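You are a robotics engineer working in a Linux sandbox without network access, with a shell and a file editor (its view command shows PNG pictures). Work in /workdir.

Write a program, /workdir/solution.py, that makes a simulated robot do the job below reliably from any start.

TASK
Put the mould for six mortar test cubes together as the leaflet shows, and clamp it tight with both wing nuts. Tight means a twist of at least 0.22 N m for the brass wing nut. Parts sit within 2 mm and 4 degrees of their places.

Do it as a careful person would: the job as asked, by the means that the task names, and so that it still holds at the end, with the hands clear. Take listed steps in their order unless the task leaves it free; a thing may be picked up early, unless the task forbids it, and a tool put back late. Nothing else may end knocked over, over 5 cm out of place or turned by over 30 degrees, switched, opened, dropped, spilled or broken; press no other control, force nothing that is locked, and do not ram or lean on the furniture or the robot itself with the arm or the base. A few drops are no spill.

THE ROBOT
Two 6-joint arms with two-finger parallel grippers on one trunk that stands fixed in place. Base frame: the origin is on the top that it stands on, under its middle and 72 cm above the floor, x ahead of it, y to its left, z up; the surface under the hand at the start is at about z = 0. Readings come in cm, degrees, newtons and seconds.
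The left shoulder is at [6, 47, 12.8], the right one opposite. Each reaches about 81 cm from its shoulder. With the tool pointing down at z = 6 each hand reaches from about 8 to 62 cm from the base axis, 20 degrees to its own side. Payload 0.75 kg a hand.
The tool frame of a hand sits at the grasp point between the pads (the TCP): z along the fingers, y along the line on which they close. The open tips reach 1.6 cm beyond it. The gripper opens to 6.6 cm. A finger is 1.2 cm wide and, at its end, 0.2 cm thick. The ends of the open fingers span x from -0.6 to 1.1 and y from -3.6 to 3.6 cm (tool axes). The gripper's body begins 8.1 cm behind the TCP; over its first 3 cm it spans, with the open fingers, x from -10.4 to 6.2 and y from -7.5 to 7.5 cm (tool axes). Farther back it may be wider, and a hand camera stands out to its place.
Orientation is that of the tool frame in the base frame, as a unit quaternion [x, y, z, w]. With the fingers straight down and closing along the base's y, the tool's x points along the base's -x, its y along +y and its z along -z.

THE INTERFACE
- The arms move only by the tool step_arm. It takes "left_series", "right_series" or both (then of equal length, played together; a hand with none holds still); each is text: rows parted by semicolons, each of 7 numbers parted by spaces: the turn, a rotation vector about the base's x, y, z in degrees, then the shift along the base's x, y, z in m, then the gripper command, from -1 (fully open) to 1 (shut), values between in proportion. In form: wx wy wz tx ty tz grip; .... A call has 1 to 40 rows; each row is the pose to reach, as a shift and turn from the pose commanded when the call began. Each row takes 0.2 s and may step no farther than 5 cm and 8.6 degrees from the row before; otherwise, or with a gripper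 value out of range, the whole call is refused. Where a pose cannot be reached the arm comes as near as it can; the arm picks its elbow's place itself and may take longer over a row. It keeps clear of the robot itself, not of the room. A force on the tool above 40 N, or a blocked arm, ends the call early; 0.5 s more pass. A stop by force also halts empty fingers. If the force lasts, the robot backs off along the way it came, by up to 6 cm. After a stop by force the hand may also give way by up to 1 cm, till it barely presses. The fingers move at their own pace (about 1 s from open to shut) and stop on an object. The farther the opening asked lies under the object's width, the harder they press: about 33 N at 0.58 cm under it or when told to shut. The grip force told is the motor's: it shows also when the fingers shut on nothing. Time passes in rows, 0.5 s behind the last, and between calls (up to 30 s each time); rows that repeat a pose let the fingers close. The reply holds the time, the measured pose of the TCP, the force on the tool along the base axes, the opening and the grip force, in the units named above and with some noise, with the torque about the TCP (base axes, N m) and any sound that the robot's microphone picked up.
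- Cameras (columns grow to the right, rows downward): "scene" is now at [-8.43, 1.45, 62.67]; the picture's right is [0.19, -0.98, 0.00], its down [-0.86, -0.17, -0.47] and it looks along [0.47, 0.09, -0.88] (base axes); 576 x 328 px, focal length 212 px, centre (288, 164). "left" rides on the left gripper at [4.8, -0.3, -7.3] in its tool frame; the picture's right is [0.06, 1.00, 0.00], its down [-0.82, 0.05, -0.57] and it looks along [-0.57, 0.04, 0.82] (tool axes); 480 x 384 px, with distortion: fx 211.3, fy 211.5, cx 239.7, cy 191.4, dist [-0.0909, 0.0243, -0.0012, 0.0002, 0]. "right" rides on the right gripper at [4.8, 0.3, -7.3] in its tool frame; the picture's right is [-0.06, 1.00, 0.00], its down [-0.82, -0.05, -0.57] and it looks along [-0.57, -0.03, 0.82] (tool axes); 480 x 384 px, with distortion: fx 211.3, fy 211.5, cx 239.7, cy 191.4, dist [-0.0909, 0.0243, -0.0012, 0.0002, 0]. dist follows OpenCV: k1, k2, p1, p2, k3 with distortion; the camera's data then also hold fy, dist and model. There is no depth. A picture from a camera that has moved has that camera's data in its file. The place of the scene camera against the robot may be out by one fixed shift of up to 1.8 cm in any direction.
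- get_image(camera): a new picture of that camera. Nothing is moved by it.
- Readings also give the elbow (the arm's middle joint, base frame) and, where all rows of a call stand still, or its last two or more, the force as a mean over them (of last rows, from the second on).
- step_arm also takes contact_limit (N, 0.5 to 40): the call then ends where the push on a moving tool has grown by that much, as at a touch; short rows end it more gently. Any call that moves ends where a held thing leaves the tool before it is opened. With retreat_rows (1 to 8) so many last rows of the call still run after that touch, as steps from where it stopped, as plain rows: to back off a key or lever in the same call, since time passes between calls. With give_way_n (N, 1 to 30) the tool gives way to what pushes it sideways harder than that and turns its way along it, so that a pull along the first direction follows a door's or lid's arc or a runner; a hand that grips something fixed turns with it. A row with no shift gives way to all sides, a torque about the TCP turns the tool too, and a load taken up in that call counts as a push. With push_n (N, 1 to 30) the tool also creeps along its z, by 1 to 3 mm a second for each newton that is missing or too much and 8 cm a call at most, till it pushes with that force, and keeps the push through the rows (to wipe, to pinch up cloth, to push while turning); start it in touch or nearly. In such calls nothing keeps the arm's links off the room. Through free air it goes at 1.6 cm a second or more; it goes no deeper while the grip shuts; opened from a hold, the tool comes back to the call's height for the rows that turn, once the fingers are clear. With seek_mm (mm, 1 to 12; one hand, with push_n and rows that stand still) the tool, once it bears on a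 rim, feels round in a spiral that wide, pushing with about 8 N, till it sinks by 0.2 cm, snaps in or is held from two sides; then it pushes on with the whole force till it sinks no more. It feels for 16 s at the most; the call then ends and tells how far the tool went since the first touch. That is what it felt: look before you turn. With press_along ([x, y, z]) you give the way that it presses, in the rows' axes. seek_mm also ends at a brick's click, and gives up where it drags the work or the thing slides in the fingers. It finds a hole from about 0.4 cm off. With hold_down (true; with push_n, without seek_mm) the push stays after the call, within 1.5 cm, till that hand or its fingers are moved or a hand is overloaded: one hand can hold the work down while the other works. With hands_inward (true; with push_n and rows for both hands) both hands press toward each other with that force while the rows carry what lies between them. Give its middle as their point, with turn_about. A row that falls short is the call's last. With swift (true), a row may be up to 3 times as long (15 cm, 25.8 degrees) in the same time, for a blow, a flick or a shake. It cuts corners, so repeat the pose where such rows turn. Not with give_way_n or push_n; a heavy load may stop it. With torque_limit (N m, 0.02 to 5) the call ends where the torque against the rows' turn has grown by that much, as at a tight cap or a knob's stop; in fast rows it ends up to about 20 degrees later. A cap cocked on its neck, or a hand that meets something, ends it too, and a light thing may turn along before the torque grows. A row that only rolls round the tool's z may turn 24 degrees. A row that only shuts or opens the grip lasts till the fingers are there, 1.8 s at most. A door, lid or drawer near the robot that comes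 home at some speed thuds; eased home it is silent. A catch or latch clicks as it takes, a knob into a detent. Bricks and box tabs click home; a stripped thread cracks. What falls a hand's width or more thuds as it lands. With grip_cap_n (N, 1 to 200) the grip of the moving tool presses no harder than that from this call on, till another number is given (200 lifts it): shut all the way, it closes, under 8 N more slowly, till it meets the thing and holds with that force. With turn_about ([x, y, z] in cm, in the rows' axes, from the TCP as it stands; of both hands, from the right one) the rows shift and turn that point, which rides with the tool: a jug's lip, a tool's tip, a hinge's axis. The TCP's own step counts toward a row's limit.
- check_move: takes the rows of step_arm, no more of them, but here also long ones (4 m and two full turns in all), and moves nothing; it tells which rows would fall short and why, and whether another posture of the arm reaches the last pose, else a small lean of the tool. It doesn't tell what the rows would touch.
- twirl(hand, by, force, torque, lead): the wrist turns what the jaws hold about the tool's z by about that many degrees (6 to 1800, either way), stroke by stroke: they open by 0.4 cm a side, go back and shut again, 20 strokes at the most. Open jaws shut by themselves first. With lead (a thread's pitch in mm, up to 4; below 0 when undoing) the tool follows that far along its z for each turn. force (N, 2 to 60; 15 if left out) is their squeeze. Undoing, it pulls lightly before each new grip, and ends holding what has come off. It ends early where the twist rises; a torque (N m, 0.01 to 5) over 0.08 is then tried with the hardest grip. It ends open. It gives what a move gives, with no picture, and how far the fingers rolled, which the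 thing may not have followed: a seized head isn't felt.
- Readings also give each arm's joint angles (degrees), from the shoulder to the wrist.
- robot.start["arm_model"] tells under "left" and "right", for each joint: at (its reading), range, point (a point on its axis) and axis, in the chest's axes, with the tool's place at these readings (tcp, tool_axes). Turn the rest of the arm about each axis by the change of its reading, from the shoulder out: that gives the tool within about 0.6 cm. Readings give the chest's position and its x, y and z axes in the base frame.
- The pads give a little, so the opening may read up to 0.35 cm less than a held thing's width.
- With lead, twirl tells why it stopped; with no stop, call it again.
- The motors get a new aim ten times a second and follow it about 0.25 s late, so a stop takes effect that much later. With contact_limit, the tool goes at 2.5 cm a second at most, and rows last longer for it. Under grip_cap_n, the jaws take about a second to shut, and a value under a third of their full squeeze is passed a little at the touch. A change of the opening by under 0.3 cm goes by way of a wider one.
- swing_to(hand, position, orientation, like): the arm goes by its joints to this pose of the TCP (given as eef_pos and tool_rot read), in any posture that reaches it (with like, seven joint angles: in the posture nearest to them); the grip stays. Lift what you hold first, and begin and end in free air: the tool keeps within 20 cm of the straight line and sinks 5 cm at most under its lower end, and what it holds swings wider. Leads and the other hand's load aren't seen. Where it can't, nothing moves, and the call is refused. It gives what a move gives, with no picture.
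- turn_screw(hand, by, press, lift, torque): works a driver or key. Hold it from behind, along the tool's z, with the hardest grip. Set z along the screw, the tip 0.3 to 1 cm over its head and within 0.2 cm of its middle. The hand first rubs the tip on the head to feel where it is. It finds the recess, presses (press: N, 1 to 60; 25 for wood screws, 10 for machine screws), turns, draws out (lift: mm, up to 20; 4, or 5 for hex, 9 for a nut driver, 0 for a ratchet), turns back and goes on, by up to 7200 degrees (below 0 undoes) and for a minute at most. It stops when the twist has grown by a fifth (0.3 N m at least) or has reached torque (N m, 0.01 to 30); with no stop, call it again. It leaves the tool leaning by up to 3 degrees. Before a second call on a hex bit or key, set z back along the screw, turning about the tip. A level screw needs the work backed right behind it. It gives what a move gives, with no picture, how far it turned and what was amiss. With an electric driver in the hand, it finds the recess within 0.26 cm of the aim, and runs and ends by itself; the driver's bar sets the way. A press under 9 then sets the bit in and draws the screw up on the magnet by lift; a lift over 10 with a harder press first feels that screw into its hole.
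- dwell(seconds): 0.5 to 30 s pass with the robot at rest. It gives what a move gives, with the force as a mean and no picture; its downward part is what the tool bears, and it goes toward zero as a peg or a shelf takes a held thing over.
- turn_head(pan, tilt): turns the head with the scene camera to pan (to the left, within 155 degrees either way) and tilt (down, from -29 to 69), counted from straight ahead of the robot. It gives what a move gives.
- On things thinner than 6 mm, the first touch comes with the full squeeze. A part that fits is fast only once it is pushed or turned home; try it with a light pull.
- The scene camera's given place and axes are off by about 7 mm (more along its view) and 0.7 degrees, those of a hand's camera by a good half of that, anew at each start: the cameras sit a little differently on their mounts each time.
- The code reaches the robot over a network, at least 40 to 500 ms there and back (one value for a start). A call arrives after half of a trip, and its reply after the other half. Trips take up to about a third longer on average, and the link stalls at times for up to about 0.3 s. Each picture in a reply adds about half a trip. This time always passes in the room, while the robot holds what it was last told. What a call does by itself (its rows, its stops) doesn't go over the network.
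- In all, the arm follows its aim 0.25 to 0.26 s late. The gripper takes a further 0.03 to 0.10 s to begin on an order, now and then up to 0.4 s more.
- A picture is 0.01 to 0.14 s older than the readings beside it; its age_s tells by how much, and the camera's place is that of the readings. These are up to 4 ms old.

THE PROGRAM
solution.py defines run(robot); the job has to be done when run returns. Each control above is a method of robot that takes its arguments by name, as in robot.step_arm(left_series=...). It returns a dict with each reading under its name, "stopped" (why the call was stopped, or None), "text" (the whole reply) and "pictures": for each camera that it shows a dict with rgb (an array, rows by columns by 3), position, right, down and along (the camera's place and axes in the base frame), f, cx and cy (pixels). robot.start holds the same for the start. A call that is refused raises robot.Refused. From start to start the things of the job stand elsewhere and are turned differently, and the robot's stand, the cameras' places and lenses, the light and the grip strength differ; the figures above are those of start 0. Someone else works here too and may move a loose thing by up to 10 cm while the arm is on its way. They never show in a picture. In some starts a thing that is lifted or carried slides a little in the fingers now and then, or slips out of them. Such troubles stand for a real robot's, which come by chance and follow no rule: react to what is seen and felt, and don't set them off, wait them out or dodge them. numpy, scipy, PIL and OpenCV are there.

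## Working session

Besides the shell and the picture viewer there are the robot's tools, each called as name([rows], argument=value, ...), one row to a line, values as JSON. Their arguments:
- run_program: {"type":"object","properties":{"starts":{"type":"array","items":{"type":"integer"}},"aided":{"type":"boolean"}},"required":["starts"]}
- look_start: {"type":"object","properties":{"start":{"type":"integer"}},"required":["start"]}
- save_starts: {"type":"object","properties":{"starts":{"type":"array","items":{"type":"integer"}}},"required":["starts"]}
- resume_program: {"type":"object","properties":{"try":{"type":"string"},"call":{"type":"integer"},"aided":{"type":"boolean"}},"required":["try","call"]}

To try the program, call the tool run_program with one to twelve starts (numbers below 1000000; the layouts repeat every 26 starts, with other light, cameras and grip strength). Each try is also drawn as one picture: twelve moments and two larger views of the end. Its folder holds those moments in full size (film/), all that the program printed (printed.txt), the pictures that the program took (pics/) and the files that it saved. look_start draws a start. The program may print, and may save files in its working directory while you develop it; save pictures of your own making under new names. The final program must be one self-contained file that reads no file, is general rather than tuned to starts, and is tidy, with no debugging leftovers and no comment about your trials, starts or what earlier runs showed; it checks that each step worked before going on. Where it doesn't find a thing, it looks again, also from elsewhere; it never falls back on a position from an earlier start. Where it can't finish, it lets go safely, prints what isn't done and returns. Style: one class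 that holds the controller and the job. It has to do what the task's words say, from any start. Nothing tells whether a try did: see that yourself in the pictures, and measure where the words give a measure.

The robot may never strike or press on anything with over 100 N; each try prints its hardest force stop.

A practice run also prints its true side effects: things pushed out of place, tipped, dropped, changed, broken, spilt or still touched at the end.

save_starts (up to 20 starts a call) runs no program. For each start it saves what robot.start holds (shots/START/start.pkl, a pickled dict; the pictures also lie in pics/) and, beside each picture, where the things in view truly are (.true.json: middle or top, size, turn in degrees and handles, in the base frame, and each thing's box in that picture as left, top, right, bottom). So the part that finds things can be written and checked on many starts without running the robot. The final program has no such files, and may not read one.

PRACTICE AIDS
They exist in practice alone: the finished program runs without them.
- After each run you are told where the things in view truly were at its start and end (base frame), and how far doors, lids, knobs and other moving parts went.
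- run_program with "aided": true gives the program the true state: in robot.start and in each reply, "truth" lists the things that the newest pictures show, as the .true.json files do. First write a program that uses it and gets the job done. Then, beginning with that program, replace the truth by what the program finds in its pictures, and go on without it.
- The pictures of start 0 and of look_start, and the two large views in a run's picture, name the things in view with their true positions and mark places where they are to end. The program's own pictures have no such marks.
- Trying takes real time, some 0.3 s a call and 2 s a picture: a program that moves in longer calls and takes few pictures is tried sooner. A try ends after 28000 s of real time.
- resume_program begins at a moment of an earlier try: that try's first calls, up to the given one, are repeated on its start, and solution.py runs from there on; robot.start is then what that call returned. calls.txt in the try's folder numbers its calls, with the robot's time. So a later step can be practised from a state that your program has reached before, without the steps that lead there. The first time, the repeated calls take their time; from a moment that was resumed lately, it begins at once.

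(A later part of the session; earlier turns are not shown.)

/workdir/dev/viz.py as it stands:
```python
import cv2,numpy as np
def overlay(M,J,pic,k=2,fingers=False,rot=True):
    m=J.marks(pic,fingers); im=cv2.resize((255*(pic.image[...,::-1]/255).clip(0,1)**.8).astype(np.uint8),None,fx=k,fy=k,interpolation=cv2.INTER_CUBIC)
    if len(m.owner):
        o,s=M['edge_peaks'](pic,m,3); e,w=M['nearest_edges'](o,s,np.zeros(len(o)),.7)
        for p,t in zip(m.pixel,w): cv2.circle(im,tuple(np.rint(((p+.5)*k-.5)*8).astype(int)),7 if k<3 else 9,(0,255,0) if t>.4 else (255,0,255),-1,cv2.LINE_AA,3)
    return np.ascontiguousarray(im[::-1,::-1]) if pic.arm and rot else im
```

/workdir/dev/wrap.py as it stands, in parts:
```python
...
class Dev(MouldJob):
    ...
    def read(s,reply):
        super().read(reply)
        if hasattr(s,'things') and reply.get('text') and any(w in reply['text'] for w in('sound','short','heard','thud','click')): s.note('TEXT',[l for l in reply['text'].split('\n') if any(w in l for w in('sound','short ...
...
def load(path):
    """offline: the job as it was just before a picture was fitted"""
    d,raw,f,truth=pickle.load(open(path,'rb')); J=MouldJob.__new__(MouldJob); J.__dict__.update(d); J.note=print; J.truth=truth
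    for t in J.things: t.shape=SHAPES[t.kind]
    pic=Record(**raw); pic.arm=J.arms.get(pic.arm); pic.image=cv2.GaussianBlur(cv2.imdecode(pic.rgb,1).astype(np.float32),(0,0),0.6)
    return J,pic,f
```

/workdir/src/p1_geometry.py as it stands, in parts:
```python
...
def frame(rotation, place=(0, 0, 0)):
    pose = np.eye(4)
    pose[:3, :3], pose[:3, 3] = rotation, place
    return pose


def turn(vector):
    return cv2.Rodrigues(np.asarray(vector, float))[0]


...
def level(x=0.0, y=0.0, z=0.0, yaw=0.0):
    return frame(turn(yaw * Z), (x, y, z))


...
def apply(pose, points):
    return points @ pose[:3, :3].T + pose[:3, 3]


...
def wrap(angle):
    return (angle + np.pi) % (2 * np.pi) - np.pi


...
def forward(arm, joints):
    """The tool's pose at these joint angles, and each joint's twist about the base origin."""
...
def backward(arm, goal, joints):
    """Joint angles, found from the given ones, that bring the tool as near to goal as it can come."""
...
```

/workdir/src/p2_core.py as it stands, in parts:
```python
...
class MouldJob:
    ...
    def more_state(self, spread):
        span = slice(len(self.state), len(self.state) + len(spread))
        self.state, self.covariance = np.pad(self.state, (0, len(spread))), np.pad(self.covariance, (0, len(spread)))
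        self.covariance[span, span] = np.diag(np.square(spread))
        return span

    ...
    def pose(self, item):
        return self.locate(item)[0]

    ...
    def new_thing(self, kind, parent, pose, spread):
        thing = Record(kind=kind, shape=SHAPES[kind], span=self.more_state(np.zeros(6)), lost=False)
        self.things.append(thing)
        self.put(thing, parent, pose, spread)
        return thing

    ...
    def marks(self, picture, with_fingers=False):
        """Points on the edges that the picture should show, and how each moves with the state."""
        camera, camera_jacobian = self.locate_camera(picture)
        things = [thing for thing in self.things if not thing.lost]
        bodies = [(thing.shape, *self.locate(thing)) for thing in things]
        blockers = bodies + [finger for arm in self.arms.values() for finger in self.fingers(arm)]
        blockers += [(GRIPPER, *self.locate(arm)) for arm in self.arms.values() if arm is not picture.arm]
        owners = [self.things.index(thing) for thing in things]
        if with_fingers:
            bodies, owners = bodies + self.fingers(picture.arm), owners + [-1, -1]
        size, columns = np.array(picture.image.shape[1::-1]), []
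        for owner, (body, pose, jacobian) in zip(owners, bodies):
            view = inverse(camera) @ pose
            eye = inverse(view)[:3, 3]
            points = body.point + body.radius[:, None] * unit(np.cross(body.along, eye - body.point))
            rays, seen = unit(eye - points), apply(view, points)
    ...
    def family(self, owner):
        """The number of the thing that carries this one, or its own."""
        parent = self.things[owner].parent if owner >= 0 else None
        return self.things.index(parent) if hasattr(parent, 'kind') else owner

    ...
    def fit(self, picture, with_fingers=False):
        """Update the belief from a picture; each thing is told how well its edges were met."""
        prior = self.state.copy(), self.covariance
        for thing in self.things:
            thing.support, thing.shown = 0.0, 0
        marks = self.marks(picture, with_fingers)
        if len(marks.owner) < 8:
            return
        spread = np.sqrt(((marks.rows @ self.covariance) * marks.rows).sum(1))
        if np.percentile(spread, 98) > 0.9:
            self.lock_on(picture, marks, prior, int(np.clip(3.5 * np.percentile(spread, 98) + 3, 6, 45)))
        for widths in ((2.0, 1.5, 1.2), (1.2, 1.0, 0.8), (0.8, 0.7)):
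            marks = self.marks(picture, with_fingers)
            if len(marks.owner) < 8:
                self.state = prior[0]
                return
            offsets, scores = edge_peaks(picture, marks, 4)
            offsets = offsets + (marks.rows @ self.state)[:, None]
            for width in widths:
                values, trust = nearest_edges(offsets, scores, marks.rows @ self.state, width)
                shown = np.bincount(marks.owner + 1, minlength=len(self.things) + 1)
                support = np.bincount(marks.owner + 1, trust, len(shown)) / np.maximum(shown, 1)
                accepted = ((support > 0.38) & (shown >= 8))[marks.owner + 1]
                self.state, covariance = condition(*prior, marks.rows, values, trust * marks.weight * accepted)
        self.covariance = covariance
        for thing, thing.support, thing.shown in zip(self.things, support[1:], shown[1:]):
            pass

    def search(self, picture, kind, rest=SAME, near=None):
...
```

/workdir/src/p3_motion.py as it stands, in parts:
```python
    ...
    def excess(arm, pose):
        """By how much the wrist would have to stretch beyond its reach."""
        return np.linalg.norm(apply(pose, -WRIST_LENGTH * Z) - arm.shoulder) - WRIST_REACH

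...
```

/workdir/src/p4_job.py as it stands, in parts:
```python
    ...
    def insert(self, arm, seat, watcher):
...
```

```bash
cd /workdir; cat > dev/ed.py <<'E'
def sub(f,*pairs):
    p='/workdir/src/'+f; import glob; p=glob.glob(p+'*')[0]; s=open(p).read()
    for a,b in zip(pairs[::2],pairs[1::2]):
        assert s.count(a)==1,(s.count(a),a); s=s.replace(a,b)
    open(p,'w').write(s)
def method(f,name,new):
    """replace a whole method or function (up to the next def / section) by new text"""
    import glob,re; p=glob.glob('/workdir/src/'+f+'*')[0]; s=open(p).read()
    m=re.search(r'^( *)(@staticmethod\n *)?def '+name+r'\(',s,re.M); ind=m.group(1)
    n=re.compile(r'^ {0,%d}(@|def |# ---|class |[A-Z_]+.* = )'%len(ind),re.M).search(s,m.end())
    open(p,'w').write(s[:m.start()]+(new.strip('\n')+('\n\n' if ind else '\n\n\n') if new else '')+(s[n.start():] if n else ''))
E
PYTHONPATH=dev python3 - <<'E'
from ed import *
sub('p2',"Record(kind=kind, shape=SHAPES[kind], span=self.more_state(np.zeros(6)), lost=False)","Record(number=len(self.things), kind=kind, shape=SHAPES[kind], span=self.more_state(np.zeros(6)))",
"owners = [self.things.index(thing) for thing in things]","owners = [thing.number for thing in things]",
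"return self.things.index(parent) if hasattr(parent, 'kind') else owner","return getattr(parent, 'number', owner)",
'''        for thing, thing.support, thing.shown in zip(self.things, support[1:], shown[1:]):
            pass
''','''        for thing in self.things:
            thing.support, thing.shown = support[thing.number + 1], shown[thing.number + 1]

    def look(self, arm, with_fingers=False):
        picture = self.snap(arm)
        self.fit(picture, with_fingers)
        return picture

    @staticmethod
    def met(thing):
        """Whether the last picture showed the thing where it is believed to be."""
        return thing.shown >= 12 and thing.support > 0.55
''')
E
cat > dev/mock.py <<'E'
"""offline: ideal kinematics, no pictures; catches plain bugs and reach problems"""
import sys,json; sys.path.insert(0,'/workdir/dev')
from wrap import *
K={'mould base':'plate','outer mould wall':'outer wall','middle mould wall':'middle wall','mould yoke':'yoke','brass wing nut':'nut'}
class Bot:
    Refused=ValueError
    def __init__(s,n): s.start=pickle.load(open(f'/workdir/shots/{n}/start.pkl','rb')); s.r=dict(s.start); s.n=0; s.pics=0; s.t=0; s.tr=json.load(open(f'/workdir/shots/{n}/pics/000_scene.true.json'))['things']; s.warn=set()
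    def step_arm(s,**kw):
        J=s.J; s.n+=1
        for name,arm in J.arms.items():
            if name+'_series' not in kw: continue
            if not hasattr(arm,'q'): arm.q=arm.joints.copy()
            rows=np.array([r.split() for r in kw[name+'_series'].split(';')],float); assert len(rows)<=40; T0=last=forward(arm,arm.q)[0]; s.t+=.2*len(rows)+.9
            for r in rows:
                T=frame(turn(r[:3]*DEG)@T0[:3,:3],T0[:3,3]+100*r[3:6]); g=gap(T,last); last=T
                assert np.linalg.norm(g[:3])<5 and (np.linalg.norm(g[3:])<8.6*DEG or np.linalg.norm(np.cross(g[3:],T[:3,2]))<.01),g
                arm.q=backward(arm,T,arm.q); w=sys._getframe(2); st=[]
                while w: st.append(w.f_code.co_name); w=w.f_back
                st='/'.join(x for x in st[::-1] if x not in('play','move','<module>','job','run'))
                if J.excess(arm,T)>.8: s.warn.add(f'reach {name} {st}')
                if (arm.q<arm.limits[:,0]+.04).any() or (arm.q>arm.limits[:,1]-.04).any(): s.warn.add(f'limit {name} {np.flatnonzero((arm.q<arm.limits[:,0]+.04)|(arm.q>arm.limits[:,1]-.04))} {st}')
                if abs(arm.q[4])<.2: s.warn.add(f'singular {name} {st}')
            T=forward(arm,arm.q)[0]; op=3.3*(1-rows[-1,6])
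            for t in J.things:
                if t.kind in HANDLING and np.linalg.norm(apply(T,PAD)-apply(J.pose(t),HANDLING[t.kind].height*Z))<1.2: op=max(op,HANDLING[t.kind].width-.15)
            s.r.update({name+'_eef_pos':T[:3,3],name+'_tool_rot':Rotation.from_matrix(T[:3,:3]).as_quat(),name+'_joint angles':np.insert(arm.q/DEG,2,0),name+'_opening':op})
        return dict(s.r)
class M(MouldJob):
    def note(s,*a):
        if a[0]=='plan': s.plans.append('%.0f'%a[2])
    def checkpoint(s,l): pass
    def snap(s,arm=None): s.robot.pics+=1; s.robot.t+=1; return Record(arm=arm)
    def fit(s,p,f=False):
        for t in s.things: t.support,t.shown=1,100
    def check_grooves(s,w,p): return True
    def search(s,p,kind,*a,**k):
        tr=s.robot.tr
        if kind=='rack': return [(1,level(*np.mean([a['centre'][:2] for a in tr if 'partition' in a['name']],0)))]
        return [(1,level(*a['centre'][:2],0,wrap(2*(a['yaw']+(0 if kind=='nut' else 90))*DEG)/2)) for a in tr if K.get(a['name'])==kind]
if __name__=='__main__':
    DEAD_BAND[:]=1e-5
    for n in eval(sys.argv[1]):
        b=Bot(n); J=M(b); b.J=J; J.plans=[]
        try: exec(sys.argv[2])
        except RuntimeError as e: b.warn.add('ERR '+str(e))
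        print(n,'calls',b.n,'pics',b.pics,'t%.0f'%b.t,' '.join(J.plans),*sorted(b.warn),sep=' | ')
E
time python3 dev/mock.py 'range(26)' 'J.prepare();J.fit_walls()'
```

```text
0 | calls | 61 | pics | 50 | t227 | 0 0 0
1 | calls | 61 | pics | 50 | t228 | 0 0 0 | reach left prepare/survey
2 | calls | 61 | pics | 50 | t230 | 0 0 15
3 | calls | 61 | pics | 50 | t228 | 0 0 0 | reach left prepare/survey
4 | calls | 61 | pics | 50 | t229 | 0 0 0 | reach right prepare/survey
5 | calls | 60 | pics | 50 | t228 | 0 0 10 | reach left prepare/survey
6 | calls | 61 | pics | 50 | t230 | 0 0 0
7 | calls | 61 | pics | 50 | t230 | 0 0 10
8 | calls | 61 | pics | 50 | t227 | 0 0 0
9 | calls | 61 | pics | 50 | t230 | 0 0 0
10 | calls | 60 | pics | 50 | t227 | 0 0 15 | reach left prepare/survey
11 | calls | 61 | pics | 50 | t229 | 0 0 0
12 | calls | 60 | pics | 50 | t225 | 0 0 0
13 | calls | 61 | pics | 50 | t227 | 0 0 0 | reach left prepare/survey
14 | calls | 61 | pics | 50 | t228 | 0 0 5
15 | calls | 61 | pics | 50 | t232 | 0 0 0 | reach right prepare/survey
16 | calls | 61 | pics | 50 | t228 | 0 0 0
17 | calls | 61 | pics | 50 | t231 | 0 0 0
18 | calls | 61 | pics | 50 | t229 | 0 0 0
19 | calls | 61 | pics | 50 | t228 | 0 0 0
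20 | calls | 61 | pics | 50 | t228 | 0 0 0
21 | calls | 61 | pics | 50 | t229 | 0 0 10 | reach left prepare/survey
22 | calls | 61 | pics | 50 | t229 | 0 0 10 | reach left prepare/survey
23 | calls | 61 | pics | 50 | t229 | 0 0 10 | reach left prepare/survey
24 | calls | 61 | pics | 50 | t230 | 0 0 0 | reach right prepare/survey
25 | calls | 61 | pics | 50 | t230 | 0 0 0 | reach left prepare/survey
real	2m26.020s
user	2m24.930s
sys	0m0.158s
```

run_program(starts=[0,21], aided=true)

```text
start 0: the program ran to its end; ended at 281 s after 183 calls; force stops 0; side effects: none; picture: runs/008_start0/film.png
truly, at the start (base frame, cm): mould base middle [27.7, 5.7, 4.1], turned -86.0 degrees; outer mould wall middle [23.7, 33.4, 2.5], turned -95.0 degrees; outer mould wall middle [28.0, 35.4, 2.5], turned -93.0 degrees; middle mould wall middle [36.3, 34.4, 2.5], turned -87.0 degrees; mould partition middle [19.2, -13.7, 2.9], turned -90.0 degrees; mould partition middle [19.2, -17.9, 2.9], turned -90.0 degrees; mould partition middle [19.2, -22.1, 2.9], turned -90.0 degrees; mould partition middle [19.2, -26.3, 2.9], turned -90.0 degrees; mould partition middle [27.8, -13.7, 2.9], turned -90.0 degrees; mould partition middle [27.8, -17.9, 2.9], turned -90.0 degrees; mould partition middle [27.8, -22.1, 2.9], turned -90.0 degrees; mould partition middle [27.8, -26.3, 2.9], turned -90.0 degrees; mould yoke middle [16.0, -32.6, 0.9], turned -95.0 degrees; mould yoke middle [33.3, -36.9, 0.9], turned -66.0 degrees; brass wing nut middle [12.1, 17.9, 1.2], turned -114.0 degrees; brass wing nut middle [12.4, 34.5, 1.2], turned -118.0 degrees
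truly, at the end (base frame, cm): mould base middle [27.7, 5.7, 4.1], turned -86.0 degrees; outer mould wall middle [21.5, 5.3, 3.5], turned -86.0 degrees; outer mould wall middle [33.9, 6.2, 3.5], turned 94.0 degrees; middle mould wall middle [27.7, 5.7, 3.5], turned -86.0 degrees; mould partition middle [19.2, -13.7, 2.9], turned -90.0 degrees; mould partition middle [19.2, -17.9, 2.9], turned -90.0 degrees; mould partition middle [19.2, -22.1, 2.9], turned -90.0 degrees; mould partition middle [19.2, -26.3, 2.9], turned -90.0 degrees; mould partition middle [27.8, -13.7, 2.9], turned -90.0 degrees; mould partition middle [27.8, -17.9, 2.9], turned -90.0 degrees; mould partition middle [27.8, -22.1, 2.9], turned -90.0 degrees; mould partition middle [27.8, -26.3, 2.9], turned -90.0 degrees; mould yoke middle [16.0, -32.6, 0.9], turned -95.0 degrees; mould yoke middle [33.3, -36.9, 0.9], turned -66.0 degrees; brass wing nut middle [12.1, 17.9, 1.2], turned -114.0 degrees; brass wing nut middle [12.4, 34.5, 1.2], turned -118.0 degrees
ready call 21 t48 cpu11
middle call 80 t126 cpu22
walls call 183 t281 cpu43
end call 183 t281 cpu43

start 21: the program ran to its end; ended at 284 s after 164 calls; force stops 0; side effects: none; picture: runs/008_start21/film.png
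truly, at the start (base frame, cm): mould base middle [30.1, -1.1, 4.1], turned -91.0 degrees; outer mould wall middle [29.6, 29.9, 2.5], turned -88.0 degrees; outer mould wall middle [41.7, 28.6, 2.5], turned -86.0 degrees; middle mould wall middle [36.9, 26.7, 2.5], turned -87.0 degrees; mould partition middle [24.2, -18.7, 2.9], turned -90.0 degrees; mould partition middle [24.2, -22.9, 2.9], turned -90.0 degrees; mould partition middle [24.2, -27.1, 2.9], turned -90.0 degrees; mould partition middle [24.2, -31.3, 2.9], turned -90.0 degrees; mould partition middle [32.8, -18.7, 2.9], turned -90.0 degrees; mould partition middle [32.8, -22.9, 2.9], turned -90.0 degrees; mould partition middle [32.8, -27.1, 2.9], turned -90.0 degrees; mould partition middle [32.8, -31.3, 2.9], turned -90.0 degrees; mould yoke middle [29.6, -38.3, 0.9], turned -89.0 degrees; mould yoke middle [36.0, -45.0, 0.9], turned -109.0 degrees; brass wing nut middle [14.1, 8.3, 1.2], turned -108.0 degrees; brass wing nut middle [14.0, 22.2, 1.2], turned -60.0 degrees
truly, at the end (base frame, cm): mould base middle [30.1, -1.1, 4.1], turned -91.0 degrees; outer mould wall middle [23.9, -0.9, 3.5], turned -91.0 degrees; outer mould wall middle [36.2, -1.1, 3.5], turned 89.0 degrees; middle mould wall middle [30.0, -1.0, 3.5], turned -91.0 degrees; mould partition middle [24.2, -18.7, 2.9], turned -90.0 degrees; mould partition middle [24.2, -22.9, 2.9], turned -90.0 degrees; mould partition middle [24.2, -27.1, 2.9], turned -90.0 degrees; mould partition middle [24.2, -31.3, 2.9], turned -90.0 degrees; mould partition middle [32.8, -18.7, 2.9], turned -90.0 degrees; mould partition middle [32.8, -22.9, 2.9], turned -90.0 degrees; mould partition middle [32.8, -27.1, 2.9], turned -90.0 degrees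; mould partition middle [32.8, -31.3, 2.9], turned -90.0 degrees; mould yoke middle [29.6, -38.3, 0.9], turned -89.0 degrees; mould yoke middle [36.0, -45.0, 0.9], turned -109.0 degrees; brass wing nut middle [14.1, 8.3, 1.2], turned -108.0 degrees; brass wing nut middle [14.0, 22.2, 1.2], turned -60.0 degrees
ready call 21 t51 cpu12
middle call 53 t102 cpu20
walls call 164 t284 cpu39
end call 164 t284 cpu39
```

```bash
cd /workdir; sed -n 1,95p runs/008_start0/log.txt | cut -c1-210; grep -E 'grooves|grip|lowered|seated|deep|TEXT' runs/008_start21/log.txt | cut -c1-200; head -5 runs/008_start0/calls.txt | cut -c1-200; tail -2 runs/008_start0/calls.txt | cut -c1-200
```

```text
1 t3  mv l 9  at [25.00 21.72 34.33] err [ 0.00 -0.28  0.33 -0.40  0.36 -0.20] dq [-0.03  0.63 -1.39  0.57  0.67 -0.01] F [ 2.60 -1.60 -7.40] 
2 t6  mv r 10  at [ 24.82 -21.91  34.53] err [-0.18  0.09  0.53  0.48  0.31  0.54] dq [ 0.02  0.20 -1.30  0.58  0.91 -0.30] F [-1.80  0.20 -9.70] 
3 t6  see s 0.7s jump [ 0.18  0.28 -0.26 -0.28  0.10 -0.01] pl0:9/81 mi10:9/49 ou11:9/62 ou12:9/54 yo13:9/35 yo14:9/32 nu15:8/17 nu16:7/18
4 t14  mv r 13  at [26.32 -3.35 16.09] err [ 0.17 -0.19 -0.91 -0.64  0.17 -0.23] dq [-0.23  0.38  1.11 -0.11 -0.84  0.03] F [ -5.60 -17.30  -4.50] 
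5 t14  see r 0.5s jump [ 0.95  0.16 -0.13  0.52  2.11 -0.36] pl0:9/167 pa8:8/35 pa9:7/53 nu15:8/30
6 t18  mv r 12  at [24.07  0.68 13.71] err [-0.10 -0.07 -0.27 -1.36 -0.88 -0.18] dq [ 0.58  0.65 -0.54 -1.27  0.93  0.76] F [ -6.40 -22.80  -5.90] 
7 t18  see r 0.5s jump [-0.06 -0.11  0.16 -0.27  0.32 -0.07] pl0:8/220 pa4:8/21 pa5:8/44
8 t24  mv r 20  at [28.15  1.55 13.00] err [ 0.09 -0.02 -0.04 -1.61  2.68 -0.07] dq [-0.78  2.41 -4.23  1.84  4.39 -0.73] F [-11.70 -24.40  -6.80] 
9 t24  see r 0.4s jump [-0.25  0.11  0.02 -0.29  0.12 -0.22] pl0:8/166 mi10:9/93 ou11:8/109 ou12:9/30 nu16:9/20
10 t27  mv r 9  at [29.98 -8.45 13.74] err [ 0.08 -0.03  0.73  0.58  0.14 -0.31] dq [-0.29 -0.64 -0.41  0.33  0.70  0.20] F [11.10 13.30  1.00] 
11 t27  see r 0.4s jump [-0.19  0.09 -0.07 -0.05  0.62 -0.32] pl0:8/231 mi10:8/57 ou11:8/63 ou12:6/56 nu15:8/13 nu16:9/14
12 t31  mv r 13  at [ 23.00 -27.97  22.71] err [ 0.00  0.05  0.73 -0.14 -1.19  0.16] dq [ 0.84 -0.41 -1.00 -1.00  0.78  0.67] F [ 2.60  4.40 -1.50] 
13 t34  mv l 10  at [24.90 14.95 16.04] err [ 0.23  0.29 -0.96  1.28  0.48  0.55] dq [-0.41  0.97  0.64 -0.23 -0.25  0.20] F [0.60 0.40 6.80] 
14 t34  see l 0.6s jump [ 0.10 -0.24  0.24 -0.47  2.70  0.18] pl0:8/160 mi10:9/131 ou11:7/41 ou12:9/116
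15 t38  mv l 12  at [23.30 10.69 14.00] err [-0.17 -0.08  0.01  0.80 -0.83  0.13] dq [ 0.80  0.26 -0.34 -1.12  0.53  1.18] F [-4.80 13.20 -3.90] 
16 t38  see l 0.4s jump [-0.06  0.02  0.04 -0.17  0.12 -0.04] pl0:8/244 mi10:8/33 ou11:7/113
17 t44  mv l 20  at [27.47  9.75 12.94] err [ 0.02  0.03 -0.10  1.05  2.14  0.17] dq [-0.67  1.26 -1.72  1.42  2.45 -0.86] F [-4.60  7.10 -0.90] 
18 t44  see l 0.5s jump [-0.14 -0.02 -0.05 -0.07 -0.06  0.12] pl0:8/159 pa2:9/14 pa3:9/15 pa4:9/16 pa5:8/20 pa8:9/13 pa9:8/19 yo13:8/37 yo14:8/45
19 t47  mv l 8  at [29.41 19.79 13.43] err [ 0.00  0.04  0.41 -0.48  0.11  0.07] dq [-0.31 -0.45 -0.21  0.41  0.59 -0.18] F [ 11.00 -11.30  -2.50] 
20 t47  see l 0.5s jump [ 0.22  0.03  0.01  0.01 -0.21 -0.03] pl0:8/223 pa5:8/15 ou11:9/42 yo13:7/15 yo14:9/19 nu15:8/52
21 t48 CHECKPOINT ready
21 t48 plan -9.00 0.00 [0.00 0.00 1.00]
22 t52  mv l 11  at [36.18 34.03 10.17] err [-0.11 -0.01 -0.12  0.15  0.06 -0.06] dq [ 0.16 -0.01  0.27 -0.13 -0.14  0.16] F [ 0.30 -0.80  6.50] 
24 t53  see l 0.5s jump [-0.05 -0.04 -0.03  0.08 -0.16  0.02] pl0:8/46 mi10:9/161 ou11:9/91 ou12:9/153 yo14:8/20
25 t56  mv l 6  at [36.15 33.87  7.42] err [-0.03 -0.14  0.12  0.12  0.14  0.00] dq [ 0.27  0.04 -0.30 -0.05  0.46  0.28] F [1.00 0.00 6.20] 
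26 t56  see l 0.3s jump [ 0.01  0.01 -0.03 -0.06  0.02  0.05] pl0:7/46 mi10:9/164 ou11:7/20 ou12:8/151
27 t58  mv l 2  at [36.21 34.11  7.34] err [ 0.03  0.09  0.03  0.02 -0.36 -0.11] dq [-0.07 -0.24  0.25 -0.20 -0.33 -0.06] F [11.60 -6.90 -2.00] 
28 t60  mv l 8  at [36.08 33.99  4.25] err [-0.10 -0.03  0.04 -0.05 -0.27  0.29] dq [ 0.16 -0.30  0.33 -0.10 -0.26  0.52] F [1.20 0.80 6.30] 
29 t61  mv l 2  at [36.35 34.01  4.31] err [ 0.16  0.00  0.09 -0.28 -0.05 -0.35] dq [-0.26  0.02 -0.26  0.30  0.04 -0.79] F [-11.60   4.40  -0.30] 
30 t62  mv l 2  at [36.17 34.10  4.16] err [-0.01  0.09 -0.05  0.03  0.09 -0.25] dq [-0.14  0.04  0.08  0.01 -0.04 -0.39] F [ 4.40 -1.60  2.50] 
31 t64  mv l 2  at [36.27 34.01  4.34] err [ 0.10 -0.00  0.13  0.37 -0.10  0.30] dq [ 0.16  0.04 -0.36 -0.46  0.41  0.72] F [ 0.50  0.90 -4.90] 
32 t65  mv l 2  at [36.18 33.89  4.24] err [-0.01 -0.12  0.02 -0.32 -0.05 -0.28] dq [ 0.04 -0.07  0.03  0.33 -0.16 -0.44] F [13.30 -7.30 -3.00] 
33 t66  mv l 2  at [36.22 34.00  4.22] err [ 0.03 -0.01  0.01 -0.12 -0.14  0.10] dq [-0.04 -0.05  0.05  0.06 -0.17  0.04] F [ 3.60 -2.70 -0.50] 
34 t66  see l 0.4s jump [ 0.03  0.01 -0.04 -0.08  0.01 -0.04] pl0:7/48 mi10:9/162 ou12:8/79
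35 t68 grip middle wall 1.14 [ 0.06 -0.01 -0.02 -0.02  0.34  0.05]
36 t68  see l 0.4s jump [-0.01 -0.01 -0.00 -0.04  0.00 -0.01] pl0:7/20 mi10:9/157 ou12:8/75 l-held [-0.04 -0.00 -0.01 -0.18 -0.01 -0.04]
37 t71  mv l 7  at [36.19 34.12  6.34] err [ 0.02  0.06 -0.07  0.39 -0.10  0.06] dq [ 0.13  0.12  0.02 -0.48 -0.04  0.45] F [  3.10  -0.40 -13.40] 
38 t71  see l 0.4s jump [-0.06 -0.00  0.03  0.06 -0.20 -0.13] pl0:7/21 mi10:9/157 ou12:8/116 l-held [-0.05  0.00 -0.00 -0.22 -0.15 -0.00]
39 t74  mv r 10  at [ 25.48 -19.95  12.33] err [ 0.23  0.16 -0.70 -0.67  0.64  0.49] dq [-0.25  1.68 -0.38  0.42 -0.16 -1.05] F [1.40 1.70 7.30] 
41 t81  mv l 23  at [27.64  5.30 12.73] err [ 0.05 -0.10 -0.93  1.15 -0.27  0.14] dq [ 0.32  1.21 -0.10 -0.76 -0.17  0.59] F [ 2.50 -2.20  3.10] 
42 t81  see l 0.4s jump [-0.04  0.02  0.03 -0.02  0.13  0.13] pl0:9/82 mi10:9/157 yo14:8/54 l-held [-0.05  0.00  0.00 -0.25 -0.12  0.03]
43 t81  see r 0.6s jump [ 0.00  0.01 -0.06  0.05  0.16 -0.02] pl0:8/149 pa3:5/73 pa4:6/85 pa5:8/24 pa7:7/90 pa8:8/63 pa9:7/30 mi10:8/76 ou11:7/49 ou12:3/16 l-held [-0.05  0.01 -0.01 -0.43 -0.06  0.02]
44 t85  mv l 8  at [27.37  5.54  7.26] err [-0.11  0.18  0.05  0.23 -0.22  0.25] dq [ 0.16 -0.34  0.47 -0.32  0.00  0.51] F [-0.20 -1.00  2.90] 
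45 t86  mv l 2  at [27.55  5.21  7.28] err [ 0.07 -0.15  0.06 -0.26 -0.09  0.17] dq [ 0.00  0.10 -0.29  0.03 -0.07  0.16] F [-8.40 15.20 -2.90] 
46 t88  mv l 2  at [27.50  5.46  7.14] err [ 0.02  0.11 -0.08  0.29  0.17 -0.23] dq [-0.09  0.09  0.00  0.03  0.23 -0.34] F [  6.80 -14.60  -4.80] 
47 t89  mv l 2  at [27.56  5.35  7.10] err [ 0.07 -0.01 -0.11 -0.06 -0.10 -0.20] dq [-0.05  0.08  0.10 -0.07 -0.28 -0.21] F [  9.10 -16.60  -3.70] 
48 t90  mv l 2  at [27.39  5.36  7.20] err [-0.10  0.00 -0.02  0.05  0.19  0.23] dq [0.04 0.02 0.00 0.16 0.12 0.22] F [  2.90  -3.40 -10.70] 
49 t90  see l 0.4s jump [-0.04 -0.02  0.02  0.01  0.01 -0.12] pl0:9/86 pa9:7/16 mi10:9/156 yo14:8/42 l-held [-0.05  0.01 -0.00 -0.39 -0.10  0.02]
49 t90 offset left [-0.13 -0.07  2.03 -0.16  0.34  0.08]
50 t90  see r 0.3s jump [ 0.01  0.02  0.01  0.01 -0.02  0.03] pl0:8/128 pa3:5/78 pa4:7/85 pa5:8/24 pa7:8/90 pa8:8/63 pa9:7/31 mi10:8/58 ou11:7/43 l-held [-0.05  0.01 -0.01 -0.46 -0.09  0.01]
50 t90 offset right [-0.11 -0.06  2.03 -0.15  0.31  0.09]
51 t92  mv l 2  at [27.43  5.32  7.31] err [-0.05 -0.04  0.10 -0.02  0.03  0.09] dq [ 0.06 -0.05 -0.12  0.04  0.16  0.13] F [ 2.50 -4.40 -9.00] 
52 t94  mv l 2  at [27.59  5.52  7.15] err [ 0.11  0.16 -0.06  0.20 -0.25 -0.34] dq [-0.07 -0.09  0.29 -0.34 -0.14 -0.30] F [  4.60 -10.70  -0.60] 
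53 t95  mv l 2  at [27.41  5.39  7.26] err [-0.08  0.03  0.05  0.13 -0.09  0.13] dq [ 0.13 -0.09  0.04 -0.15  0.14  0.31] F [-7.30 15.70 -4.20] 
54 t96  mv l 2  at [27.40  5.32  7.26] err [-0.09 -0.03  0.04 -0.09  0.17  0.14] dq [ 0.03 -0.05 -0.02  0.20  0.07  0.10] F [-5.70  9.80 -0.10] 
55 t97  mv l 2  at [27.53  5.35  7.23] err [ 0.05 -0.01  0.01 -0.06  0.00 -0.36] dq [-0.06 -0.00 -0.02  0.03 -0.05 -0.43] F [-5.30  8.20  0.00] 
56 t97  see l 0.3s jump [-0.00  0.00 -0.01 -0.01 -0.02 -0.00] pl0:8/87 pa9:8/17 mi10:9/156 yo14:9/37 l-held [-0.05  0.01 -0.01 -0.39 -0.10  0.01]
56 t97 offset left [ 0.01 -0.04  2.04 -0.25  0.20 -0.41]
57 t97  see r 0.3s jump [ 0.01  0.01  0.03 -0.01  0.07 -0.01] pl0:8/130 pa3:6/82 pa4:7/85 pa5:8/23 pa7:8/90 pa8:8/62 pa9:7/31 mi10:8/58 ou11:6/44 l-held [-0.05  0.01 -0.01 -0.44 -0.09  0.01]
57 t97 offset right [ 0.03 -0.06  2.04 -0.25  0.15 -0.38]
58 t100  mv l 2  at [27.59  5.36  7.18] err [ 0.10 -0.00 -0.04 -0.00 -0.10  0.22] dq [-0.07  0.09 -0.06 -0.10 -0.06  0.19] F [-1.10  5.00 -1.40] 
59 t101  mv l 2  at [27.36  5.39  7.16] err [-0.13  0.04 -0.05  0.39  0.04 -0.11] dq [ 0.17  0.11 -0.06 -0.14  0.33  0.10] F [ 4.00 -7.10 -5.90] 
60 t102  mv l 2  at [27.48  5.32  7.20] err [-0.01 -0.03 -0.02 -0.12  0.13  0.13] dq [-0.05  0.03 -0.01  0.18 -0.07  0.03] F [  5.70 -12.00  -5.00] 
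61 t103  mv l 2  at [27.53  5.38  7.22] err [ 0.04  0.02  0.01  0.08 -0.10 -0.13] dq [-0.00  0.01 -0.03 -0.13  0.04 -0.10] F [  5.40 -10.60  -6.50] 
62 t105  mv l 2  at [27.47  5.36  7.24] err [-0.02  0.00  0.03 -0.06 -0.04  0.39] dq [ 0.03 -0.07  0.07 -0.01 -0.05  0.42] F [  5.40 -10.60  -4.70] 
63 t105  see l 0.3s jump [-0.02 -0.00  0.00  0.00  0.01  0.04] pl0:8/86 pa9:9/13 mi10:9/155 yo14:8/42 l-held [-0.05  0.01 -0.01 -0.42 -0.10  0.02]
63 t105 offset left [-0.03 -0.06  2.07 -0.23  0.12  0.38]
64 t105  see r 0.4s jump [-0.00 -0.01  0.01 -0.03  0.05 -0.01] pl0:9/127 pa3:6/83 pa4:7/85 pa5:8/23 pa7:7/90 pa8:8/62 pa9:7/31 mi10:8/58 ou11:7/44 l-held [-0.05  0.01 -0.01 -0.45 -0.09  0.02]
64 t105 offset right [-0.02 -0.04  2.07 -0.22  0.10  0.38]
65 t107  mv l 2  at [27.61  5.41  7.28] err [ 0.11  0.05  0.07  0.10 -0.50 -0.30] dq [ 0.05 -0.12  0.08 -0.52 -0.09 -0.07] F [-0.20  0.30 -2.30] 
66 t108  mv l 2  at [27.44  5.35  7.26] err [-0.05 -0.00  0.04 -0.02  0.14  0.03] dq [-0.01 -0.04 -0.03  0.15  0.11 -0.03] F [-5.30  9.90 -1.40] 
67 t110  mv l 2  at [27.58  5.41  7.11] err [ 0.09  0.06 -0.10  0.07 -0.11 -0.02] dq [-0.07  0.06  0.11 -0.14 -0.15 -0.04] F [-2.10  4.90  0.70] 
68 t111  mv l 2  at [27.47  5.26  7.37] err [-0.02 -0.08  0.15 -0.07  0.24  0.39] dq [-0.04  0.06 -0.42  0.26  0.41  0.25] F [-4.20  8.40 -6.20] 
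69 t112  mv l 2  at [27.52  5.30  7.15] err [ 0.02 -0.05 -0.06 -0.16 -0.04 -0.33] dq [-0.01  0.03  0.07  0.04 -0.28 -0.35] F [  9.00 -16.20  -3.40] 
70 t112  see l 0.3s jump [ 0.00 -0.00 -0.00 -0.00 -0.01 -0.02] pl0:9/87 pa9:7/17 mi10:9/155 yo14:9/37 l-held [-0.05  0.01 -0.01 -0.42 -0.11  0.02]
70 t112 offset left [-0.00 -0.07  1.97 -0.37  0.17 -0.38]
71 t112  see r 0.3s jump [-0.00 -0.00  0.00 -0.00  0.03 -0.00] pl0:8/127 pa3:6/84 pa4:7/86 pa5:8/23 pa7:7/90 pa8:8/62 pa9:7/32 mi10:8/58 ou11:7/44 l-held [-0.05  0.01 -0.01 -0.44 -0.10  0.02]
71 t112 offset right [ 0.01 -0.08  1.97 -0.37  0.14 -0.36]
72 t116  mv l 10 P at [27.45  5.43  5.75] err [-0.05  0.07 -0.00  0.07 -0.42 -0.06] dq [ 0.18 -0.23  0.41 -0.45 -0.29  0.30] F [ 0.90 -0.60  2.30] 
72 t116 lowered 0.60 [-0.01  0.09  0.59  0.06 -0.43 -0.05]
73 t118  mv l 8 P at [27.45  5.42  5.22] err [-0.04  0.07  0.27 -0.05 -0.48 -0.09] dq [ 0.18 -0.50  0.32 -0.45 -0.06  0.27] F [-0.60 -2.30  9.60] 
73 t118 lowered -0.20 [-0.00  0.07  0.06 -0.06 -0.48 -0.08]
74 t118  see l 0.4s jump [-0.02 -0.01 -0.01  0.01 -0.04 -0.06] pl0:8/97 pa9:8/17 mi10:8/157 yo14:8/41 l-held [-0.04  0.01 -0.02 -0.23  0.20  0.03]
75 t118  see r 0.3s jump [ 0.00  0.01  0.01 -0.02  0.02 -0.00] pl0:9/122 pa3:6/84 pa4:7/86 pa5:8/24 pa7:7/90 pa8:8/64 pa9:8/32 mi10:8/52 ou11:7/27 l-held [-0.04  0.02 -0.02 -0.52  0.20  0.01]
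75 t118 deep [-0.00  0.05  0.04  0.12 -0.49 -0.13]
77 t123  mv l 8  at [27.56  5.34  9.26] err [ 0.11 -0.07  0.14 -0.12 -0.39  0.16] dq [ 0.05 -0.04 -0.19 -0.31 -0.03  0.30] F [ 2.20 -4.20 -8.80] 
78 t123  see l 0.5s jump [-0.02 -0.04  0.02 -0.01  0.01  0.08] pl0:8/115 pa6:8/13 pa7:9/14 pa8:9/17 pa9:8/27 mi10:9/156 yo14:8/51
79 t123  see r 0.3s jump [ 0.01  0.00  0.00 -0.01  0.02  0.00] pl0:8/126 pa3:6/84 pa4:7/86 pa5:8/24 pa7:8/90 pa8:8/64 pa9:8/32 mi10:8/73 ou11:7/47
79 t123 seated middle wall [-0.02  0.01  0.03 -0.02 -0.24 -0.02]
80 t126 CHECKPOINT middle
81 t130  mv l 17  at [23.26 33.13 10.90] err [-0.19  0.08  0.69 -0.46  0.49 -0.13] dq [-0.45 -1.00 -0.64  0.77  1.70 -0.98] F [-0.80  0.10  7.30] 
83 t131  see l 0.5s jump [ 0.02 -0.01  0.03  0.06  0.02  0.00] pl0:8/131 pa9:8/15 mi10:6/36 ou11:9/140 ou12:8/179 yo13:8/19 yo14:8/19 nu15:8/23 nu16:8/58
83 t131 grooves [ 6.58 -2.43]
83 t131 plan -9.00 0.00 [-6.20  0.00  1.00]
84 t134  mv l 4  at [23.50 32.98 10.37] err [ 0.07 -0.07  0.07 -0.21 -0.49 -0.10] dq [ 0.18 -0.23  0.05 -0.18 -0.32  0.17] F [0.20 1.60 7.20] 
31 t67 grip middle wall 1.15 [ 0.02 -0.04 -0.02 -0.13 -0.22  0.13]
45 t92 lowered 0.60 [-0.07 -0.14  0.38 -0.63  0.09 -0.20]
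46 t94 lowered -0.20 [-0.03 -0.12 -0.02 -0.39 -0.02 -0.10]
48 t94 deep [ 0.00 -0.05  0.04  0.03 -0.37  0.09]
52 t100 seated middle wall [-0.02 -0.01  0.05  0.04 -0.21  0.23]
56 t109 grooves [ 6.65 -6.26]
74 t135 grip outer wall 1.20 [-0.02  0.02 -0.07  0.18  0.16 -0.08]
111 t185 lowered 0.60 [-0.05 -0.05  0.83 -0.68 -0.10  0.04]
112 t188 lowered -0.20 [ 0.01 -0.11  0.24 -0.65 -0.07  0.07]
114 t188 deep [ 0.05 -0.09  0.20 -0.53 -0.27  0.06]
118 t194 seated outer wall [ 0.02 -0.03  0.07  0.19 -0.02  0.10]
121 t202 grooves [ 7.81 -6.36]
138 t236 grip outer wall 1.17 [ 0.08 -0.01  0.07  0.02  0.22 -0.01]
156 t272 lowered 0.60 [ 0.05 -0.08  0.66 -0.02  0.05 -0.00]
157 t275 lowered -0.20 [ 0.03 -0.06  0.08  0.23  0.22 -0.00]
159 t275 deep [ 0.02 -0.04  0.05  0.09  0.37 -0.12]
163 t281 seated outer wall [ 0.03 -0.03  0.02  0.06  0.28 -0.06]
1 2.7 s step_arm
2 5.5 s step_arm
3 5.6 s get_image
4 13.8 s step_arm
5 13.9 s get_image
182 279.4 s get_image
183 281.0 s step_arm
```

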